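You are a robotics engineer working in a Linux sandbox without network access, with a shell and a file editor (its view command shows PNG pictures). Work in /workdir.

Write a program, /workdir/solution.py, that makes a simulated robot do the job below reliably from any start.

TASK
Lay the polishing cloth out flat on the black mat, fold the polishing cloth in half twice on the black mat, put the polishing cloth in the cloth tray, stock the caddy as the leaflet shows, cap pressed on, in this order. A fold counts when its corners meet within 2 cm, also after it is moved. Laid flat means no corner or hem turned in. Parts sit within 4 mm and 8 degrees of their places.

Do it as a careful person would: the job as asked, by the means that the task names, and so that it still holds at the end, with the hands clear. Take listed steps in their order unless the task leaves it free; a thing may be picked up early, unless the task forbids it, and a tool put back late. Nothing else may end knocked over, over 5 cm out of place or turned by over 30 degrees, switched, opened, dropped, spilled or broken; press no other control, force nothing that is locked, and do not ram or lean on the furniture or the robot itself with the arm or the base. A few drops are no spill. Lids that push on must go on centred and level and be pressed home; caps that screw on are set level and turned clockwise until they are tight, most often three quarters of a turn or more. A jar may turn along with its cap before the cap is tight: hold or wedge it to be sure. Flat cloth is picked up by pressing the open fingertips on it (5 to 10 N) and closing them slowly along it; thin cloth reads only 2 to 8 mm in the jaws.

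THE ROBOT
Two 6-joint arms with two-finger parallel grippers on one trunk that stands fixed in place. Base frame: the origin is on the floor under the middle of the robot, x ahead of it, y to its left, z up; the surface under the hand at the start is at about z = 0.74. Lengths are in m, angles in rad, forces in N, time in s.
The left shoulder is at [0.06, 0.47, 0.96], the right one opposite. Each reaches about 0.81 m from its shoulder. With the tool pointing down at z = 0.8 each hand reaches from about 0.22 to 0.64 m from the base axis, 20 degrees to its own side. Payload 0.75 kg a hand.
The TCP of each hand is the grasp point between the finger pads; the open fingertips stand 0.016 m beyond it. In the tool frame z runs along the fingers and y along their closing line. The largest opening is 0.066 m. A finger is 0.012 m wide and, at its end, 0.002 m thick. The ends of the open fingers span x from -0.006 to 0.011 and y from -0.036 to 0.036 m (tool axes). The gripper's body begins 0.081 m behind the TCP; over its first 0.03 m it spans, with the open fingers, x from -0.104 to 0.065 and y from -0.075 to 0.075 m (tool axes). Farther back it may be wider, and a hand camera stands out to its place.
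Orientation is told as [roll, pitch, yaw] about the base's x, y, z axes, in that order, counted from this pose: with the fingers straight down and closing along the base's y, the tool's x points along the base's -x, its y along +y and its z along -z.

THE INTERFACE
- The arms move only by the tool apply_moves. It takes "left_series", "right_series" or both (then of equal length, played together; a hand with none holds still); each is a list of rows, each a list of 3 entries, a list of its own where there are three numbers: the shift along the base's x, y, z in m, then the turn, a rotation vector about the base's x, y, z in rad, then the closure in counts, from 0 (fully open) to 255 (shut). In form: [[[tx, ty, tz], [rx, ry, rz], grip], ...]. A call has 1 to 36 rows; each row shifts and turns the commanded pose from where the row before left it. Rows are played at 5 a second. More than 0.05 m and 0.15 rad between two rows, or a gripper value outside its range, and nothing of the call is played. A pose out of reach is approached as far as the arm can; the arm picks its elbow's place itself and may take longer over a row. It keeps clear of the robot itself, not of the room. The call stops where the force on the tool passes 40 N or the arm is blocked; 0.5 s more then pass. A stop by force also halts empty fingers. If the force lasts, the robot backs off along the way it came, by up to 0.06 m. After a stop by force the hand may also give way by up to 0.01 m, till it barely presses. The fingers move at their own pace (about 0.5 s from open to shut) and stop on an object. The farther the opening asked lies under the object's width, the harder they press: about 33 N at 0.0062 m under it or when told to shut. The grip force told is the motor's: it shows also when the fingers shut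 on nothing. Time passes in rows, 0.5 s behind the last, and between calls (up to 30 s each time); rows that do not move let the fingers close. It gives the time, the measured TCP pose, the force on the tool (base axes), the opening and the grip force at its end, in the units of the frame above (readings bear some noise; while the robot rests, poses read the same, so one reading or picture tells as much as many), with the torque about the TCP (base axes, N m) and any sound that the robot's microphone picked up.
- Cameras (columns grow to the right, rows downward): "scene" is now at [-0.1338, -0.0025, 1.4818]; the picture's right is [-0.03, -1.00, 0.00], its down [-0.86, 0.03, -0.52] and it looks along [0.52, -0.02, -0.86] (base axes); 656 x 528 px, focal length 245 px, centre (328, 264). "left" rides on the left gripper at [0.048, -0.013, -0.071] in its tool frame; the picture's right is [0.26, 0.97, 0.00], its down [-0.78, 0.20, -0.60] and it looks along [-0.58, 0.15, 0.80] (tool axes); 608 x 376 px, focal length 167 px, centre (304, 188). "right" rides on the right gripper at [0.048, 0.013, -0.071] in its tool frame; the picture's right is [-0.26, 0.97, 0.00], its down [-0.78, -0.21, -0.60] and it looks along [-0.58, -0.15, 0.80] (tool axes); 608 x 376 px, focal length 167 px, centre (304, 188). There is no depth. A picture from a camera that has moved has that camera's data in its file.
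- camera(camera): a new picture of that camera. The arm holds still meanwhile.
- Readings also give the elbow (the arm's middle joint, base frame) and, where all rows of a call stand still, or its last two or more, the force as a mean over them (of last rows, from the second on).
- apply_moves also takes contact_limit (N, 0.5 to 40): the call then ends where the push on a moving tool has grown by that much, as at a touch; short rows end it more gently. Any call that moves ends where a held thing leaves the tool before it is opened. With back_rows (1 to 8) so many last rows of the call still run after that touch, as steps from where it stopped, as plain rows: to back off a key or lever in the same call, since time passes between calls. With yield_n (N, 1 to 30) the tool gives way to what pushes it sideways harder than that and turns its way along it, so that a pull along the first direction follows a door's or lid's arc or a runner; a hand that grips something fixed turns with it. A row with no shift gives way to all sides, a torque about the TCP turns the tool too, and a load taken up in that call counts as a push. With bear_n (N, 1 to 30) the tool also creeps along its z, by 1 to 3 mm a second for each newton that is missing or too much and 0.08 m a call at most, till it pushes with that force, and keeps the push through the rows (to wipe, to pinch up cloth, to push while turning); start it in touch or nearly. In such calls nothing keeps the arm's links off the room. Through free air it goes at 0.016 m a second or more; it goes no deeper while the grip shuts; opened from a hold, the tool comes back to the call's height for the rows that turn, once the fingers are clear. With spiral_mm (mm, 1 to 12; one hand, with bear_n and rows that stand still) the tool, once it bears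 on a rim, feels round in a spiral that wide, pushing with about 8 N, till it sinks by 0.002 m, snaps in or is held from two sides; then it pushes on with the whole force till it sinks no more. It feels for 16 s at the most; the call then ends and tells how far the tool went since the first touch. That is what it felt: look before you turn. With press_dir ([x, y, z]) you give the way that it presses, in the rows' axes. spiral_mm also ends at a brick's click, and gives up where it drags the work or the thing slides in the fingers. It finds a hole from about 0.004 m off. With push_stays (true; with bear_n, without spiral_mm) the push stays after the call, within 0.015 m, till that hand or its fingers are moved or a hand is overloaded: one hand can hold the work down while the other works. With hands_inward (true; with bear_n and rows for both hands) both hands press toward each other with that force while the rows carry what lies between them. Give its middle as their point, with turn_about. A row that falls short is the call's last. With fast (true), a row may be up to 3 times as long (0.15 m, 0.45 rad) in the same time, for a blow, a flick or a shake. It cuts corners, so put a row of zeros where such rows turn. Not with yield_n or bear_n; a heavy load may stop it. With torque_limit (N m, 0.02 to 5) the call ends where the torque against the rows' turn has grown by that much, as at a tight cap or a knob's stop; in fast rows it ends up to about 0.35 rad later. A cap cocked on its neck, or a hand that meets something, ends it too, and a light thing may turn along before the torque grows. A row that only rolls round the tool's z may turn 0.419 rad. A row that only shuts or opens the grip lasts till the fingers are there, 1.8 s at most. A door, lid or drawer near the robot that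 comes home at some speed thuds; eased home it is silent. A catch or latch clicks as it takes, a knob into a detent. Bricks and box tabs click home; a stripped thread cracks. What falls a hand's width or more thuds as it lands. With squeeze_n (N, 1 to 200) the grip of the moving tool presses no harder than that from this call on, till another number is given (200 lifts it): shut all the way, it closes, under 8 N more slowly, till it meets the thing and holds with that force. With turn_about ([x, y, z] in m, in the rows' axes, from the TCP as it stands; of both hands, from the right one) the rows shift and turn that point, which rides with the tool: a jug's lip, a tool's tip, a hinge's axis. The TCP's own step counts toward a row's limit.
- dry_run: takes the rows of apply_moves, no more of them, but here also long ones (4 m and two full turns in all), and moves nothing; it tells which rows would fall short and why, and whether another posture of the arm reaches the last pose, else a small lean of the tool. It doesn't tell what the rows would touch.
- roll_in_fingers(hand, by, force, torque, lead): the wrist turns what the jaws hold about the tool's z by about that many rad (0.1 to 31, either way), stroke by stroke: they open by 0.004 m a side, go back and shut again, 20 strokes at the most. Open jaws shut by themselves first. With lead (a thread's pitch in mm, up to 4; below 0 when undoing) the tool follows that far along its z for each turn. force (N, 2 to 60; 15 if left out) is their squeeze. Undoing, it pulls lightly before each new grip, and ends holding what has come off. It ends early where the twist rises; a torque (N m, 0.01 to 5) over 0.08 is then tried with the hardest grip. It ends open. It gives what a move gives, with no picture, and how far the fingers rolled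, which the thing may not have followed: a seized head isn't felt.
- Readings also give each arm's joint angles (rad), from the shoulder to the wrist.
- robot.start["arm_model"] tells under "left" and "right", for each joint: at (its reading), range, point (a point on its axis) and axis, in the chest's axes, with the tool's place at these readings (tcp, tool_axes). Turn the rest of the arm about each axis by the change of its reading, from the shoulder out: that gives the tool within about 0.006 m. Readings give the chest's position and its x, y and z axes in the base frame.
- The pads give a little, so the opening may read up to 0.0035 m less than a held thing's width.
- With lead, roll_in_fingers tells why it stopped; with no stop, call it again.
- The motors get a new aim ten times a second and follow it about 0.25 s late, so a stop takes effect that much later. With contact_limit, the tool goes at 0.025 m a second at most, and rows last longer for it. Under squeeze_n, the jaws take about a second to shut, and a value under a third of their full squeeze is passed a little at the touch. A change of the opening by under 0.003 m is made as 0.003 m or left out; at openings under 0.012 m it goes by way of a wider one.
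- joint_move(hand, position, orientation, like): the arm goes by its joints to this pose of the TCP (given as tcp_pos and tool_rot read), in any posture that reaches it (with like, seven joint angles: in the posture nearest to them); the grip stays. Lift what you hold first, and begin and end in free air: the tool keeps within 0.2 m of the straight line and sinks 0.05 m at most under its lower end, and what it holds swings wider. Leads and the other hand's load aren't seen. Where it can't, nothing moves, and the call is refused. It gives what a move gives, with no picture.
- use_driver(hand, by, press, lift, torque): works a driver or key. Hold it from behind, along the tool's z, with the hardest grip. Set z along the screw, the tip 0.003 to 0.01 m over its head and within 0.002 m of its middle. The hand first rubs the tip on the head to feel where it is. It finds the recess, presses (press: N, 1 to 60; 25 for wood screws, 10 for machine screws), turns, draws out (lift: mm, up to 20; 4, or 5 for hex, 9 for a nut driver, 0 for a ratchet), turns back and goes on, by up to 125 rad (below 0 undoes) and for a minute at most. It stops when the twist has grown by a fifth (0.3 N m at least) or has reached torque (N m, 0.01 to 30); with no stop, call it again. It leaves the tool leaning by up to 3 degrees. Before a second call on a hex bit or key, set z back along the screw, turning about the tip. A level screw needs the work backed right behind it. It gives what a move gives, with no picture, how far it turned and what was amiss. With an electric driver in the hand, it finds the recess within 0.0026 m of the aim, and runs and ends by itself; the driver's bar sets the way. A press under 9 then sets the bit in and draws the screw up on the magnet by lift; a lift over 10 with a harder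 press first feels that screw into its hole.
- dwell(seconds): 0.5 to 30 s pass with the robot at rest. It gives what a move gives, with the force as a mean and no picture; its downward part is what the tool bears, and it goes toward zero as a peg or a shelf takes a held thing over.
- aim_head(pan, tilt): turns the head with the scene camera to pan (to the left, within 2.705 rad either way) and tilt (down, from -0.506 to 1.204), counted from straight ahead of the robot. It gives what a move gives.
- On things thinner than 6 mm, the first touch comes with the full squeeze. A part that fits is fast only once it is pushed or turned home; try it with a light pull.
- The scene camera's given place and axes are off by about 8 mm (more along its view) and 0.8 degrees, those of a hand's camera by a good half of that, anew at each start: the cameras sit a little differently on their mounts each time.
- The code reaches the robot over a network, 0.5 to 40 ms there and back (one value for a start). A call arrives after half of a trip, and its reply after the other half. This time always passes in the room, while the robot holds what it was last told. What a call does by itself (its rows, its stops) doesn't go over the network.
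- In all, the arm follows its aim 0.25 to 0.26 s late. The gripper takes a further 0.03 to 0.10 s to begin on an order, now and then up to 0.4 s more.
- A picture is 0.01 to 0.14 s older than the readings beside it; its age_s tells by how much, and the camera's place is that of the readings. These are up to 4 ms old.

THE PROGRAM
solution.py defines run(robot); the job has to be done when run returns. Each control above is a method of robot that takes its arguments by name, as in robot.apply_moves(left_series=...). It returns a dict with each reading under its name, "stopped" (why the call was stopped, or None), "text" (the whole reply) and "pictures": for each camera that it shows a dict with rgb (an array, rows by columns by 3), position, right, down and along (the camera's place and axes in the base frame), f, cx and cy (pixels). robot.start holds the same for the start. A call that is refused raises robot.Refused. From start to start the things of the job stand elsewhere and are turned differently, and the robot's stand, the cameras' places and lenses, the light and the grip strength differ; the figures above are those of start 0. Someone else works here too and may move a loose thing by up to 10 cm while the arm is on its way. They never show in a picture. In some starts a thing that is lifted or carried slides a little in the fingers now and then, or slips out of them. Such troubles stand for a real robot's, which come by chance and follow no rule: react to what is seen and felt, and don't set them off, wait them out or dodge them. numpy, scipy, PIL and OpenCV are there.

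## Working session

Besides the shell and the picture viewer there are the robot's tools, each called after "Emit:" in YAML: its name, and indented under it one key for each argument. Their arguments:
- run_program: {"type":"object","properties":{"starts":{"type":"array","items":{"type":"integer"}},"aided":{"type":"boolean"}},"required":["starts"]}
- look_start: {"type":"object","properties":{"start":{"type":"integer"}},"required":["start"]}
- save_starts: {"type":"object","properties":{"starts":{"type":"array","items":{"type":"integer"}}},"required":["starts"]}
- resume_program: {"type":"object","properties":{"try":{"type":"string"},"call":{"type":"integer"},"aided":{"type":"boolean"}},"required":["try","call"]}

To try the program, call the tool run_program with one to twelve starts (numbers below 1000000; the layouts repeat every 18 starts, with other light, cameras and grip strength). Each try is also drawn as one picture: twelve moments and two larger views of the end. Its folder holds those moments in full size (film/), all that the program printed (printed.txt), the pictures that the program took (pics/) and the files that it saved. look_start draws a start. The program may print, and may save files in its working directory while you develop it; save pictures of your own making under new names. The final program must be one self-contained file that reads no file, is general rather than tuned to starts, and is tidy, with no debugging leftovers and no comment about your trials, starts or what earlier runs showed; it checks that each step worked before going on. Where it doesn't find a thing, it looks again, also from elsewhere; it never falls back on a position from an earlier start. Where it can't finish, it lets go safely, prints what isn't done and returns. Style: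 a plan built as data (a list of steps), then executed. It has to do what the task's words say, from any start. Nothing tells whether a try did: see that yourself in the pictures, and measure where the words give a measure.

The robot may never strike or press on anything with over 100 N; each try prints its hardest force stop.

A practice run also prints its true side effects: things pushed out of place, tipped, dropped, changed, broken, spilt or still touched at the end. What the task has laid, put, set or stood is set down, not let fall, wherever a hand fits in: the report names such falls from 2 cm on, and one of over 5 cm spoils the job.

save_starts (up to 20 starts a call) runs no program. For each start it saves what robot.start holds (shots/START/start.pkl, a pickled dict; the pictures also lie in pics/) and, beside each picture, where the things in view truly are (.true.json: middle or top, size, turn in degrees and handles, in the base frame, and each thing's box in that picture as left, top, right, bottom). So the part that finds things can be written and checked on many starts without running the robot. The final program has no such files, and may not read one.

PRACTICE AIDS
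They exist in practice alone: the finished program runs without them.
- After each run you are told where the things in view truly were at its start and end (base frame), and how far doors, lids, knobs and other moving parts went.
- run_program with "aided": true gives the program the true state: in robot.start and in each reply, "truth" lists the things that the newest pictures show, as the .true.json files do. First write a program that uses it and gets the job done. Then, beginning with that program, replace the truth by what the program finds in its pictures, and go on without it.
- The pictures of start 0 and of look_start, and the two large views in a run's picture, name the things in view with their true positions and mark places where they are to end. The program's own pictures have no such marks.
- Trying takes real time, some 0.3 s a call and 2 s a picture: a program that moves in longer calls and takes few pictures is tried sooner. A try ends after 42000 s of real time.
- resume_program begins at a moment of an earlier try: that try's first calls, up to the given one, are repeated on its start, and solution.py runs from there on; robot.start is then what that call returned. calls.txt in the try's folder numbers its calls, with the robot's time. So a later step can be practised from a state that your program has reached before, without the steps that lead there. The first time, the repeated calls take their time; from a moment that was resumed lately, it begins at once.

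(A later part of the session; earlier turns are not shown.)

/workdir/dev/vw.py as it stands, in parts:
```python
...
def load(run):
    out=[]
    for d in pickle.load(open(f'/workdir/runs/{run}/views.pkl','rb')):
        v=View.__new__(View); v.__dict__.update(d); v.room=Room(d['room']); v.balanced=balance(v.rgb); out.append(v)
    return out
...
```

```bash
cd /workdir; cat dev/src/60_stock.py; cat dev/yc.py dev/y2.py
```

```text
# ---------------------------------------------------------------- stocking the caddy

# Where the hands look for a thing that the head does not see.
LOOKOUTS = (("right", 0.58, -0.42), ("right", 0.42, -0.52), ("right", 0.42, -0.12), ("left", 0.48, 0.08),
            ("left", 0.52, 0.33), ("right", 0.72, -0.42))
CAP_FORCES = 12.0, 21.0, 30.0


def floor_at(job, point):
    tray, yaw = job.tray
    if np.abs((point - tray) @ rot_z(yaw))[:2].max() < TRAY_SIDE / 2 - 0.005:
        return TRAY_FLOOR
    return MAT_TOP if job.room.mat_margin(point) > 0 else TABLE


def spot_part(job, view, kind, near=None):
    """A loose part in a picture: anywhere on the table, or else near a place."""
    room = job.room

    def allowed(point):
        if near is not None:
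            return apart(point, near) < 0.03
        return (room.near < point[0] < room.far and room.right < point[1] < room.left
                and box_gaps(point[None], *job.leaflet)[0] > 0
                and all(apart(point, job.caddy.seat(done).foot) > 0.03 for done in job.stocked))

    return find_part(view, kind, lambda point: floor_at(job, point), allowed)


def look_at(job, arm, point, yaw, height=CLEAR_HEIGHT):
    """A picture of a point, taken between the open fingers with their tips at this height."""
    arm.grip = 0
    for lean in np.arange(0.0, 0.9, 0.1):
        axes = turn(lean * np.cross(heading(arm.outward(point)), UP)) @ tool_axes(yaw)
        ray = axes @ [-0.25, 0.0, 1.0]
        camera = point + ray * (height + (axes @ (arm.mount[0] - FINGERTIP))[2] - point[2]) / ray[2]
        pose = camera - axes @ arm.mount[0], axes
        if arm.strain(pose) < 1.2:
            return job.look_from(arm, pose)
    raise Failed(f"a place is out of the {arm.name} arm's reach")


def take_stock(job):
    """Finds the tray, the leaflet, the loose parts and roughly the caddy in the head's picture."""
    view = job.overview()
    job.tray, job.leaflet = find_tray(view, job.room), find_leaflet(view, job.room)
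    loose = {kind: spot_part(job, view, kind) for kind in KINDS if kind not in job.stocked}
    job.parts = {kind: part for kind, part in loose.items() if part}
    return rough_caddy(view, job.room)


def inspect_caddy(job, rough, kind):
    """Measures the caddy with the left hand's camera, and tells whether the part sits in its place."""
    arm = job.rig.left
    for guess, spin in itertools.product([caddy for caddy in (rough, job.caddy) if caddy], (0.0, 0.6, -0.6)):
        outward = arm.outward(guess.middle)
        yaw = outward + wrap(2 * (guess.yaw + np.pi / 2 - outward)) / 2 + spin
        view = look_at(job, arm, guess.middle + WELL_RIM * UP, yaw)
        caddy, score = fit_caddy(view, guess, job.stocked, BOTTLE if kind is CAP else kind)
        probe_caddy(job, view, caddy, score)
        if score > 0.45:
            job.caddy, seat = caddy, caddy.seat(kind)
            job.parts.update({done: caddy.seat(done) for done in job.stocked})
            seen = find_part(view, kind, lambda _: seat.foot[2], lambda point: apart(point, seat.foot) < 0.02, False)
            probe_seat(job, view, seat, seen)
            return seen is not None and apart(seen.foot, seat.foot) < 0.0045
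    raise Failed("the caddy is not in view")


def search(job, kind):
    for hand, x, y in LOOKOUTS:
        arm, point = job.rig.arms[hand], np.array([x, y, TABLE])
        if part := spot_part(job, look_at(job, arm, point, arm.outward(point), TABLE + 0.2), kind):
            return part
    raise Failed(f"the {kind.name} is not in view")


def reversed_part(part):
    return Part(part.kind, part.at(part.kind.height), -part.axis)


def find_open_end(job, cap):
    """Looks at a lying cap from both ends, and gives it with its foot at the open one."""
    arm, evidence = job.rig.left, 0.0
    for way in (-1, 1):
        yaw = arm.outward(cap.foot)
        axes = tool_axes(yaw + 0.75 * wrap(bearing(-way * cap.axis) - yaw))
        middle = cap.at(CAP.height / 2)
        view = job.look_from(arm, arm.within_reach(at_height(middle + 0.05 * way * cap.axis, TABLE + 0.045), axes))
        seen = spot_part(job, view, CAP, middle)
        if seen is None or seen.upright:
            raise Failed("the cap is not where it was")
        cap = seen if seen.axis @ cap.axis > 0 else reversed_part(seen)
        evidence += hollowness(view, cap)
        probe_cap(job, view, cap, evidence)
    if abs(evidence) < 0.12:
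        raise Failed("the cap's open end is not in view")
    return cap if evidence > 0 else reversed_part(cap)


def pick(job, move):
    """Looks at the part from just above, grips it, and gives its place in the tool's frame;
    None where it needs a new plan."""
    rig, arm, part = job.rig, move.arm, move.part
    kind, grip = part.kind, part.at(part.kind.grip_height)
    top = part.at(kind.height)[2] if part.upright else grip[2] + kind.radius
    arm.grip = closure(opening_for(kind))
    view = job.look_from(arm, raised(move.pick, min(top, grip[2] + 0.04) + 0.03))
    seen = spot_part(job, view, kind, grip)
    probe_seen(job, view, kind, seen)
    if seen is None:
        raise Failed(f"the {kind.name} is not where it was")
    job.parts[kind] = seen = reversed_part(seen) if kind is CAP and seen.axis @ part.axis < -0.5 else seen
    if apart(seen.at(kind.grip_height), grip) > 0.008 or seen.axis @ part.axis < np.cos(0.2):
        return None
    axes = turn(np.cross(part.axis, seen.axis)) @ move.pick[1]
    pose = seen.at(kind.grip_height) - axes @ GRIP_POINT, axes
    if rig.follow({arm: [(pose[0] + 0.015 * UP, axes), pose]}, 0.012):
        raise Failed("a hand struck something")
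    rig.settle({arm: pose}, 0.001, 3)
    rig.stand({arm: [255] * 8}, squeeze_n=kind.squeeze)
    place, axes = arm.pose
    axis = seen.axis @ axes
    by_ends = abs(axis[1]) > 0.7
    if not 0.7 < arm.width / (kind.height if by_ends else 2 * kind.radius) < 1.15:
        let_go(rig, arm)
        raise Failed(f"the {kind.name} is not in the fingers")
    axis = unit(axis * ([0, 1, 0] if by_ends else [1, 0, 1]))
    return Part(kind, (seen.at(kind.grip_height) - place) @ axes * [1, 0, 1] - kind.grip_height * axis, axis)


def pose_for(held, goal, axes):
    """The tool's pose near `axes` that puts the held part at the goal."""
    if goal.upright:
        axes = turn(np.cross(axes @ held.axis, UP)) @ axes
    height = 0.0 if goal.upright else held.kind.grip_height
    return goal.at(height) - axes @ held.at(height), axes


class Slipped(Failed):
    """A part has left the fingers."""


def haul(rig, arm, poses, pace):
    """Moves a gripped part through the poses."""
    width = arm.width
    stopped = rig.follow({arm: poses}, pace)
    if arm.width < 0.6 * width or "left the tool" in (stopped or ""):
        raise Slipped("a part slipped out of the fingers")
    if stopped:
        raise Failed("a hand struck something")


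def let_go(rig, arm):
    rig.stand({arm: [closure(min(OPENING, arm.width + 0.012))] * 3})
    rig.follow({arm: [(arm.place + 0.03 * UP, arm.pose[1])]}, 0.015)


def set_down(job, arm, held, pose):
    haul(job.rig, arm, [(pose[0] + 0.008 * UP, pose[1])], 0.015)
    haul(job.rig, arm, [(pose[0] - 0.001 * UP, pose[1])], 0.004)
    probe_held(job, arm, held, 'down')


def hover(rig, arm, pose, height):
    above = pose[0] + height * UP, pose[1]
    haul(rig, arm, [above], 0.012)
    rig.settle({arm: above}, 0.0005, 4)


def insert(job, arm, held, pose):
    """Lowers a part into its well, feeling round for it where the rim is in the way."""
    rig, depth = job.rig, entry_depth(held.kind)
    hover(rig, arm, pose, depth + 0.004)
    probe_held(job, arm, held, 'above', True)
    haul(rig, arm, [(pose[0] + (depth - 0.009) * UP, pose[1])], 0.004)
    if (arm.place - pose[0])[2] > depth - 0.003:
        note('SPIRAL', mm(arm.place - pose[0] - depth * UP))
        rig.stand({arm: [arm.grip] * 10}, bear_n=4, spiral_mm=5, press_dir=[0, 0, -1])
    haul(rig, arm, [(at_height(arm.place, pose[0][2] - 0.001), pose[1])], 0.006)
    probe_held(job, arm, held, 'in', True)
    if (arm.place - pose[0])[2] > depth / 2:
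        raise Failed(f"the {held.kind.name} does not go into its well")


def press_home(rig, arm, offset, snaps):
    """Presses harder and harder; tells whether more than so many snaps have been heard."""
    for force in CAP_FORCES:
        rig.press([arm], force, offset)
        if rig.snaps > snaps:
            break
    rig.ease([arm])
    return rig.snaps > snaps


def put_cap_on(job, arm, held, pose):
    rig, snaps = job.rig, job.rig.snaps
    hover(rig, arm, pose, entry_depth(CAP) + 0.004)
    probe_held(job, arm, held, 'above', True)
    haul(rig, arm, [(pose[0] - 0.002 * UP, pose[1])], 0.005)
    if (arm.place - pose[0])[2] > 0.011 and rig.snaps == snaps:
        raise Failed("the cap does not go over the nozzle")
    job.cap_pressed = press_home(rig, arm, GRIP_POINT, snaps)


def press_loose_cap(job):
    """Presses a cap that sits loose on the bottle with the shut fingertips."""
    arm, top = job.rig.left, job.caddy.seat(CAP).at(CAP.height)
    arm.grip = 255
    pose = arm.within_reach(top + 0.006 * UP, tool_axes(arm.outward(top)))
    job.approach(arm, pose)
    job.rig.settle({arm: pose})
    press_home(job.rig, arm, FINGERTIP, job.rig.snaps)
    job.cap_pressed = True


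def bring(job, move, finish):
    """Carries a part along its planned way, and back where it cannot be left at the end. Tells whether it moved."""
    rig, arm = job.rig, move.arm
    held = pick(job, move)
    if held is None:
        return False
    level = move.route[0][0][2]
    try:
        haul(rig, arm, [(at_height(arm.place, level), arm.pose[1])], 0.015)
        haul(rig, arm, move.route[1:], 0.025)
        finish(job, arm, held, pose_for(held, move.goal, move.place[1]))
    except Slipped:
        raise
    except Failed:
        rig.ease([arm])
        haul(rig, arm, [(at_height(arm.place, level), arm.pose[1])], 0.015)
        nearest = int(np.argmin([apart(place, arm.place) for place, _ in move.route]))
        haul(rig, arm, move.route[nearest::-1], 0.025)
        set_down(job, arm, held, pose_for(held, move.part, move.pick[1]))
        raise
    finally:
        let_go(rig, arm)
    job.parts[held.kind] = move.goal
    return True


def next_move(job, kind):
    """The way into the caddy where the left hand can take it, or else to the mat between the arms."""
    rig, part = job.rig, job.parts[kind]
    if kind is CAP and not part.upright and any(apart(part.foot, goal.foot) < 0.04 and abs(part.axis @ goal.axis) > 0.9
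                                                for goal in relay_goals(job, kind, True)):
        job.parts[kind] = part = find_open_end(job, part)
        if move := plan_move(job, rig.left, part, [job.caddy.seat(kind)], entry_depth(kind)):
            return move, put_cap_on
    if kind is not CAP and part.upright:
        if move := plan_move(job, rig.left, part, [job.caddy.seat(kind)], entry_depth(kind)):
            return move, insert
    arms = sorted(rig.arms.values(), key=lambda arm: apart(arm.shoulder, part.foot))
    for lying, arm in itertools.product((True,) if kind is CAP else (False, True), arms):
        if move := plan_move(job, arm, part, relay_goals(job, kind, lying)):
            return move, set_down
    raise Failed(f"no hand can take the {kind.name} where it is")


def stock(job, kind):
    """Puts one part in its place, and looks that it sits there."""
    for _ in range(8):
        try:
            if inspect_caddy(job, take_stock(job), kind):
                if kind is not CAP or job.cap_pressed:
                    job.stocked.append(kind)
                    return
                press_loose_cap(job)
                continue
            if kind not in job.parts:
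                job.parts[kind] = search(job, kind)
            for _ in range(5):
                move, finish = next_move(job, kind)
                if bring(job, move, finish) and finish is not set_down:
                    break
        except Failed as trouble:
            print(f"Looking again for the {kind.name}: {trouble}.")
    raise Failed(f"the {kind.name} is not in its place")


VIEWS = []
def keep(job, tag, view):
    VIEWS.append(dict(tag=tag, rgb=view.rgb, f=view.f, centre=view.centre, place=view.place, axes=view.axes, arm=view.arm and view.arm.name,
                      tool=view.arm and view.arm.pose, width=view.arm and view.arm.width, room=job.room.numbers,
                      truth={k: dict(t, mine=mine(job, t['centre'])) for k, t in TRUTH.items() if isinstance(t, dict) and 'centre' in t}))
    pickle.dump(VIEWS, open('views.pkl', 'wb'))
    return view
def true_at(job, name): return mine(job, TRUTH[name]['centre'])
def m1(v): return (np.asarray(v) * 1e3).round(1).tolist()
LINE = []
def say(*a): LINE.append(' '.join(map(str, a)))
def flush(): print(' ', ' | '.join(LINE)); LINE.clear()
def probe_caddy(job, view, caddy, score):
    keep(job, 'caddy', view); t = TRUTH['cleaning caddy']
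    say('cad', *mm(caddy.middle - true_at(job, 'cleaning caddy'))[:2], '%.0f' % np.degrees(wrap(caddy.yaw - np.radians(t['yaw']))), 's%.2f' % score)
def probe_seat(job, view, seat, seen):
    if seen: say('seat', *mm(seen.foot - seat.foot)[:2])
def probe_cap(job, view, cap, evidence):
    keep(job, 'capend', view); say('end %.2f' % evidence)
def probe_seen(job, view, kind, seen):
    keep(job, 'hover ' + kind.name, view)
    say(view.arm.name[0].upper() + 'c%d' % NCALL[0], *(mm(seen.at(kind.height / 2) - true_at(job, kind.name))[:2] + ['' if seen.upright else 'ly'] if seen else ['NONE']))
def probe_held(job, arm, held, tag, seat=False):
    kind = held.kind
    if tag == 'down' or tag == 'on' or tag == 'in': return
    keep(job, tag + ' ' + kind.name, job.rig.look(arm)); VIEWS[-1]['held'] = (held.foot, held.axis)
    place, axes = arm.pose; t = TRUTH[kind.name]; true = true_at(job, kind.name)
    say(tag, *mm(true - place - axes @ held.at(kind.height / 2)), 't%d' % t['tilt'])
def seated(job):
    job.overview(); c = TRUTH['cleaning caddy']; cd = Caddy(at_height(c['centre'], c['foot_top_z'][0]), np.radians(c['yaw']))
    note('END', *['%s %s t%d' % (k.name[-4:], mm(np.array(TRUTH[k.name]['centre']) - cd.seat(k).at(k.height / 2)), TRUTH[k.name]['tilt']) for k in KINDS if k.name in TRUTH])
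def main(robot):
    job = JOB[0] = Job(Spy(robot)); survey(job)
    for kind in KINDS:
        try: stock(job, kind)
        finally: flush()
    seated(job)
```

```bash
cd /workdir; ls dev/old; grep -n "hold_pair\|TWO_LAYERS\|blunt" dev/src/*.py | cut -c1-120
```

```text
40_cloth_shake.py
40_cloth_v1.py
45_fold_098.py
45_fold_hang.py
dev/src/30_see.py:62:    blunt: float
dev/src/30_see.py:115:            blunt = np.linalg.norm(ring - legs[0].mean(0) - steps[0] * ways[0], axis=1).min()
dev/src/30_see.py:116:            tips.append(Tip(ring[k] - 0.002 * unit(ways[0] + ways[1]), ways, doubt, blunt))
dev/src/40_cloth.py:47:def hold_pair(lefts, rights):
```

```bash
cd /workdir; grep -n "^def " dev/old/40_cloth_shake.py; sed -n '/^def tauten/,$p' dev/old/40_cloth_shake.py | sed '/^def best_place/,/^def drag/d' | head -190; sed -n '/^class Room/,/^def /p' dev/src/20_calib.py | head -50
```

```text
27:def surface_under(room, point):
31:def holds_at(arm, point, across, twist=0.0):
44:def hold_pair(lefts, rights):
53:def pinch(rig, holds, opening=PINCH_OPENING):
77:def carry(rig, routes, pace=0.018):
91:def spread(rig, outward):
98:def tauten(rig, most):
111:def hang_and_lay(rig, axes, end, way, length, widest=0.0):
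131:def best_place(cloth, room, yaw):
144:def drag(job, cloth, goal):
167:def corner_holds(job, cloth):
189:def shake_out(job, cloth, holds):
203:def trail_out(job, cloth, attempt):
220:def lay_flat(job):
242:def let_cloth_go(job):
252:def fold_once(job, cloth):
def tauten(rig, most):
    """Parts the hands till the cloth between them is taut; gives their span."""
    span = apart(rig.left.tip, rig.right.tip)
    while span < most:
        line = unit(at_height(rig.left.tip - rig.right.tip, 0.0))
        carry(rig, {arm: [(arm.tip + arm.side * 0.005 * line, arm.pose[1])] for arm in rig.arms.values()})
        before, span = span, apart(rig.left.tip, rig.right.tip)
        if span < before + 0.003 or (rig.right.force - rig.left.force) @ line > 2 * 6.0:
            break
    note('span', round(span, 3), round((rig.right.force - rig.left.force)[1] / 2))
    return span


def hang_and_lay(rig, axes, end, way, length, widest=0.0):
    """Lifts the cloth till it hangs free, then draws it down along `way`, so that the middle of
    the hands comes to `end`. Two hands keep it taut."""
    def stations(point, span):
        line = np.cross(UP, way) * np.sign(way[0])
        return {arm: (point + arm.side * span / 2 * line, axes[arm]) for arm in axes}

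    def go(route, pace):
        carry(rig, {arm: [station[arm] for station in route] for arm in axes}, pace)

    span = max(apart(rig.left.tip, rig.right.tip), 0.185) if widest else 0.0
    start = at_height(end - (length + 0.025) * way, MAT_TOP + length + 0.04)
    go([{arm: (at_height(arm.tip, start[2]), arm.pose[1]) for arm in axes}, stations(start, span)], 0.02)
    if widest:
        span = tauten(rig, widest)
    rig.call("dwell", seconds=0.5); peek(rig)
    go([stations(point, span) for point in (start - 0.02 * UP, end - 0.008 * way + 0.014 * UP)], 0.015); peek(rig)
    go([stations(end, span)], 0.015)


    """Draws the cloth toward `goal` by its leading edge, as far as one hand reaches."""
    rig = job.rig
    way = at_height(goal - cloth.middle, 0.0)
    normal = max((cloth.ahead, -cloth.ahead, cloth.leftward, -cloth.leftward), key=lambda n: n @ way)
    edge = np.cross(UP, normal)
    aside = np.clip(0.13 * (way @ edge) / (way @ normal), -0.08, 0.08)
    point = surface_under(job.room, cloth.rim(cloth.middle + aside * edge, normal) - 0.02 * normal)
    options = []
    for arm in rig.arms.values():
        shares = [s for s in np.linspace(0, 1, 41) if apart(point + s * way, arm.shoulder) < DRAG_REACH]
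        for hold in holds_at(arm, point, edge, 0.3)[:1] if shares else ():
            options.append((max(shares) - 0.05 * hold.cost, max(shares), hold))
    if not options:
        raise Failed("the cloth is out of reach")
    _, share, hold = max(options, key=lambda option: option[0])
    pinch(rig, [hold], 0.045)
    axes = tool_axes(hold.yaw)
    carry(rig, {hold.arm: [(at_height(point + s * way, MAT_TOP + 0.01), axes)
                           for s in np.linspace(0, share, 4)[1:]]}, 0.02)
    spread(rig, {hold.arm: 0 * UP})


def corner_holds(job, cloth):
    """Pinches at the two points most likely to be neighbouring corners of the hem."""
    best, least, free = None, np.inf, cloth.free_mat(job.room, 0.03)
    for tips in itertools.permutations(cloth.tips(), 2):
        line = tips[0].place - tips[1].place
        doubt, choices = tips[0].doubt + tips[1].doubt, []
        for tip, arm, toward in zip(tips, job.rig.arms.values(), (-unit(line), unit(line))):
            along, other = sorted(tip.ways, key=lambda way: -way @ toward)
            doubt += (np.arccos(np.clip(along @ toward, -1, 1)) / 0.4) ** 2
            point = surface_under(job.room, tip.place + 0.027 * along + 0.013 * other)
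            choices.append((arm, point, along))
        if not 0.1 < np.linalg.norm(line) < 0.33 or doubt >= least:
            continue
        if min(cloth.plan.at(free, [point for _, point, _ in choices])) < 0.02:
            continue
        pair, cost = hold_pair(*(holds_at(*choice, 0.4) for choice in choices))
        cost = doubt + 0.4 * cost + 0.3 * abs(wrap(bearing(line) - np.pi / 2))
        if cost < least:
            best, least = pair, cost
    return best


def shake_out(job, cloth, holds):
    """Hangs the cloth from two corners and lays it on the mat, the held hem leading."""
    rig = job.rig
    place, yaw = best_place(cloth, job.room, job.room.mat_yaw), job.room.mat_yaw
    line = holds[0].point - holds[1].point
    way = heading(yaw) * np.sign(np.cross(line, cloth.middle - holds[1].point)[2])
    pinch(rig, holds)
    turned = wrap(yaw + np.pi / 2 - bearing(line))
    axes = {hold.arm: tool_axes(hold.yaw + turned) for hold in holds}
    hang_and_lay(rig, axes, place + (CLOTH_SIDE / 2 - 0.008) * way + 0.008 * UP, way, CLOTH_SIDE - 0.008, 0.27)
    across = {arm: at_height(axes[arm][:, 1], 0.0) for arm in axes}
    spread(rig, {arm: a * np.sign(a @ (arm.tip - place)) for arm, a in across.items()})


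def trail_out(job, cloth, attempt):
    """Hangs the cloth from one corner and lays it down, to bring other corners out."""
    tips = sorted(cloth.tips(), key=lambda tip: tip.doubt)
    for tip in np.roll(tips, -(attempt % 2)):
        diagonal = unit(tip.ways[0] + tip.ways[1])
        point = surface_under(job.room, tip.place + 0.03 * diagonal)
        holds = [hold for arm in job.rig.arms.values() for hold in holds_at(arm, point, diagonal, 0.6)]
        if holds and point[0] > job.room.near + 0.03:
            hold = min(holds, key=lambda hold: hold.cost)
            pinch(job.rig, [hold])
            end = job.room.mat + [0.13, hold.arm.side * 0.1, 0.012]
            hang_and_lay(job.rig, {hold.arm: tool_axes(hold.yaw)}, end, unit([1.0, hold.arm.side * 0.5, 0.0]), 0.36)
            job.rig.open_to([hold.arm], PINCH_OPENING)
            return
    raise Failed("no corner of the cloth is within reach")


def lay_flat(job):
    for attempt in range(MAXTRY[0]):
        cloth = Cloth(job.overview(), job.room)
        goal = best_place(cloth, job.room, cloth.yaw if cloth.is_flat else job.room.mat_yaw)
        on_mat = cloth.plan.at(cloth.free_mat(job.room), cloth.outline).min() > 0.006
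        report(job, cloth, on_mat)
        if cloth.is_flat and on_mat:
            return cloth
        try:
            if cloth.is_flat or apart(cloth.middle, goal) > 0.08:
                drag(job, cloth, goal)
            elif holds := corner_holds(job, cloth):
                shake_out(job, cloth, holds)
            else:
                trail_out(job, cloth, attempt)
        except Failed as trouble:
            print("Laying the cloth out again:", trouble)
            let_cloth_go(job)
    raise Failed("the cloth does not lie flat")
MAXTRY = [5]


def let_cloth_go(job):
    """Lowers whatever cloth is in the jaws to the mat, and opens them."""
    rig = job.rig
    holding = [arm for arm in rig.arms.values() if arm.grip == 255 and arm.width > CLOTH_IN_JAWS / 2]
    if holding:
        rig.follow({arm: [arm.within_reach(at_height(arm.tip + [0.05, 0, 0], MAT_TOP + 0.025), arm.pose[1])]
                    for arm in holding}, 0.02)
    rig.open_to(rig.arms.values(), PINCH_OPENING)


def fold_once(job, cloth):
    """Both hands take the cloth's middle line up and lay the hanging halves down on each other."""
    rig, room = job.rig, job.room
    near_left, near_right, far_right, far_left = cloth.corners
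    sides = (near_left + far_left) / 2, (near_right + far_right) / 2
    line = unit(sides[0] - sides[1])
    holds = [Hold(arm, at_height(cloth.rim(side - 0.03 * arm.side * line, arm.side * line), MAT_TOP)
                  - 0.022 * arm.side * line, bearing(-arm.side * line), 0.35)
             for arm, side in zip(rig.arms.values(), sides)]
    pinch(rig, holds)
    ahead, leftward = heading(room.mat_yaw), heading(room.mat_yaw + np.pi / 2)
    middle = best_place(cloth, room, room.mat_yaw) + 0.04 * ahead + 0.012 * UP
    axes = {arm: tool_axes(bearing(-arm.side * leftward), 0.35) for arm in rig.arms.values()}
    hang_and_lay(rig, axes, middle, ahead, CLOTH_SIDE / 2 - PINCH_OPENING / 2, 0.265)
    rig.open_to(axes, 0.03)
class Room:
    """The mat and the table's edges: x, y, yaw of the mat; near, far, right, left, yaw of the top."""

    def __init__(self, numbers):
        self.numbers = np.array(numbers, float)
        x, y, self.mat_yaw, self.near, self.far, self.right, self.left, yaw = self.numbers
        self.mat = np.array([x, y, MAT_TOP])
        square = np.array([[-1, -1, 0], [1, -1, 0], [1, 1, 0], [-1, 1, 0]]) * MAT_SIDE / 2
        self.mat_corners = self.mat + square @ rot_z(self.mat_yaw).T
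        self.top_corners = np.array([[self.near, self.right, TABLE], [self.near, self.left, TABLE],
                                     [self.far, self.left, TABLE], [self.far, self.right, TABLE]]) @ rot_z(yaw).T

    def edges(self):
        rings = self.mat_corners, self.top_corners
        return np.concatenate(rings), np.concatenate([np.roll(r, -1, 0) for r in rings])

    def mat_margin(self, points):
        """How far inside the mat's edge the points lie."""
        local = (np.asarray(points)[..., :2] - self.mat[:2]) @ rot_z(self.mat_yaw)[:2, :2]
        return MAT_SIDE / 2 - np.abs(local).max(-1)


def edge_planes(room, pose):
```

```bash
cd /workdir; python3 - <<'E'
import json,glob,cv2,numpy as np
for s in range(18):
    f=glob.glob(f'shots/{s}/pics/*scene*.true.json')[0]; T=json.load(open(f)); T=T if isinstance(T,list) else T.get('things',T)
    d={t['name']:t for t in T if 'centre' in t}; c=d['cleaning caddy']; cl=d['polishing cloth']
    print(s,np.round(c['centre'],4),round(c['yaw']),'tilt',c.get('tilt'),np.round(cl['own_corners'],3)[[2,3]].tolist())
ims=[cv2.resize(cv2.imread(glob.glob(f'shots/{s}/pics/*scene.png')[0])[170:330,150:390],None,fx=3.5,fy=3.5,interpolation=cv2.INTER_CUBIC) for s in (4,7)]
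cv2.imwrite('v/a.png',np.hstack(ims))
E
```

```text
0 [0.516 0.227 0.757] -81 tilt 1 [[0.458, 0.208, 0.755], [0.456, 0.375, 0.741]]
1 [0.551 0.267 0.756] -114 tilt 0 [[0.5, 0.102, 0.744], [0.522, 0.401, 0.741]]
2 [0.557 0.181 0.757] -103 tilt 1 [[0.458, 0.208, 0.755], [0.456, 0.375, 0.741]]
3 [0.555 0.283 0.756] -100 tilt 0 [[0.56, 0.15, 0.751], [0.527, 0.436, 0.741]]
4 [0.551 0.295 0.756] 95 tilt 1 [[0.538, 0.256, 0.742], [0.463, 0.548, 0.741]]
5 [0.594 0.324 0.756] 98 tilt 0 [[0.555, 0.167, 0.742], [0.558, 0.467, 0.741]]
6 [0.591 0.314 0.756] 40 tilt 0 [[0.476, 0.131, 0.744], [0.481, 0.433, 0.741]]
7 [0.571 0.316 0.756] 100 tilt 0 [[0.495, 0.096, 0.744], [0.547, 0.388, 0.775]]
8 [0.609 0.339 0.756] 52 tilt 0 [[0.493, 0.181, 0.742], [0.525, 0.482, 0.741]]
9 [0.578 0.24  0.756] -138 tilt 0 [[0.468, 0.161, 0.743], [0.521, 0.458, 0.741]]
10 [0.598 0.298 0.756] 126 tilt 0 [[0.534, 0.117, 0.744], [0.588, 0.389, 0.744]]
11 [0.615 0.242 0.756] -178 tilt 0 [[0.475, 0.123, 0.742], [0.516, 0.422, 0.741]]
12 [0.593 0.322 0.756] -171 tilt 0 [[0.51, 0.147, 0.742], [0.481, 0.448, 0.741]]
13 [0.537 0.284 0.756] -101 tilt 0 [[0.462, 0.185, 0.742], [0.533, 0.479, 0.741]]
14 [0.558 0.228 0.757] 66 tilt 1 [[0.479, 0.142, 0.745], [0.492, 0.444, 0.741]]
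15 [0.597 0.25  0.756] 102 tilt 0 [[0.47, 0.111, 0.744], [0.513, 0.411, 0.741]]
16 [0.566 0.367 0.756] -122 tilt 0 [[0.477, 0.131, 0.744], [0.514, 0.428, 0.741]]
17 [0.559 0.204 0.757] 107 tilt 1 [[0.458, 0.208, 0.755], [0.456, 0.375, 0.741]]
```

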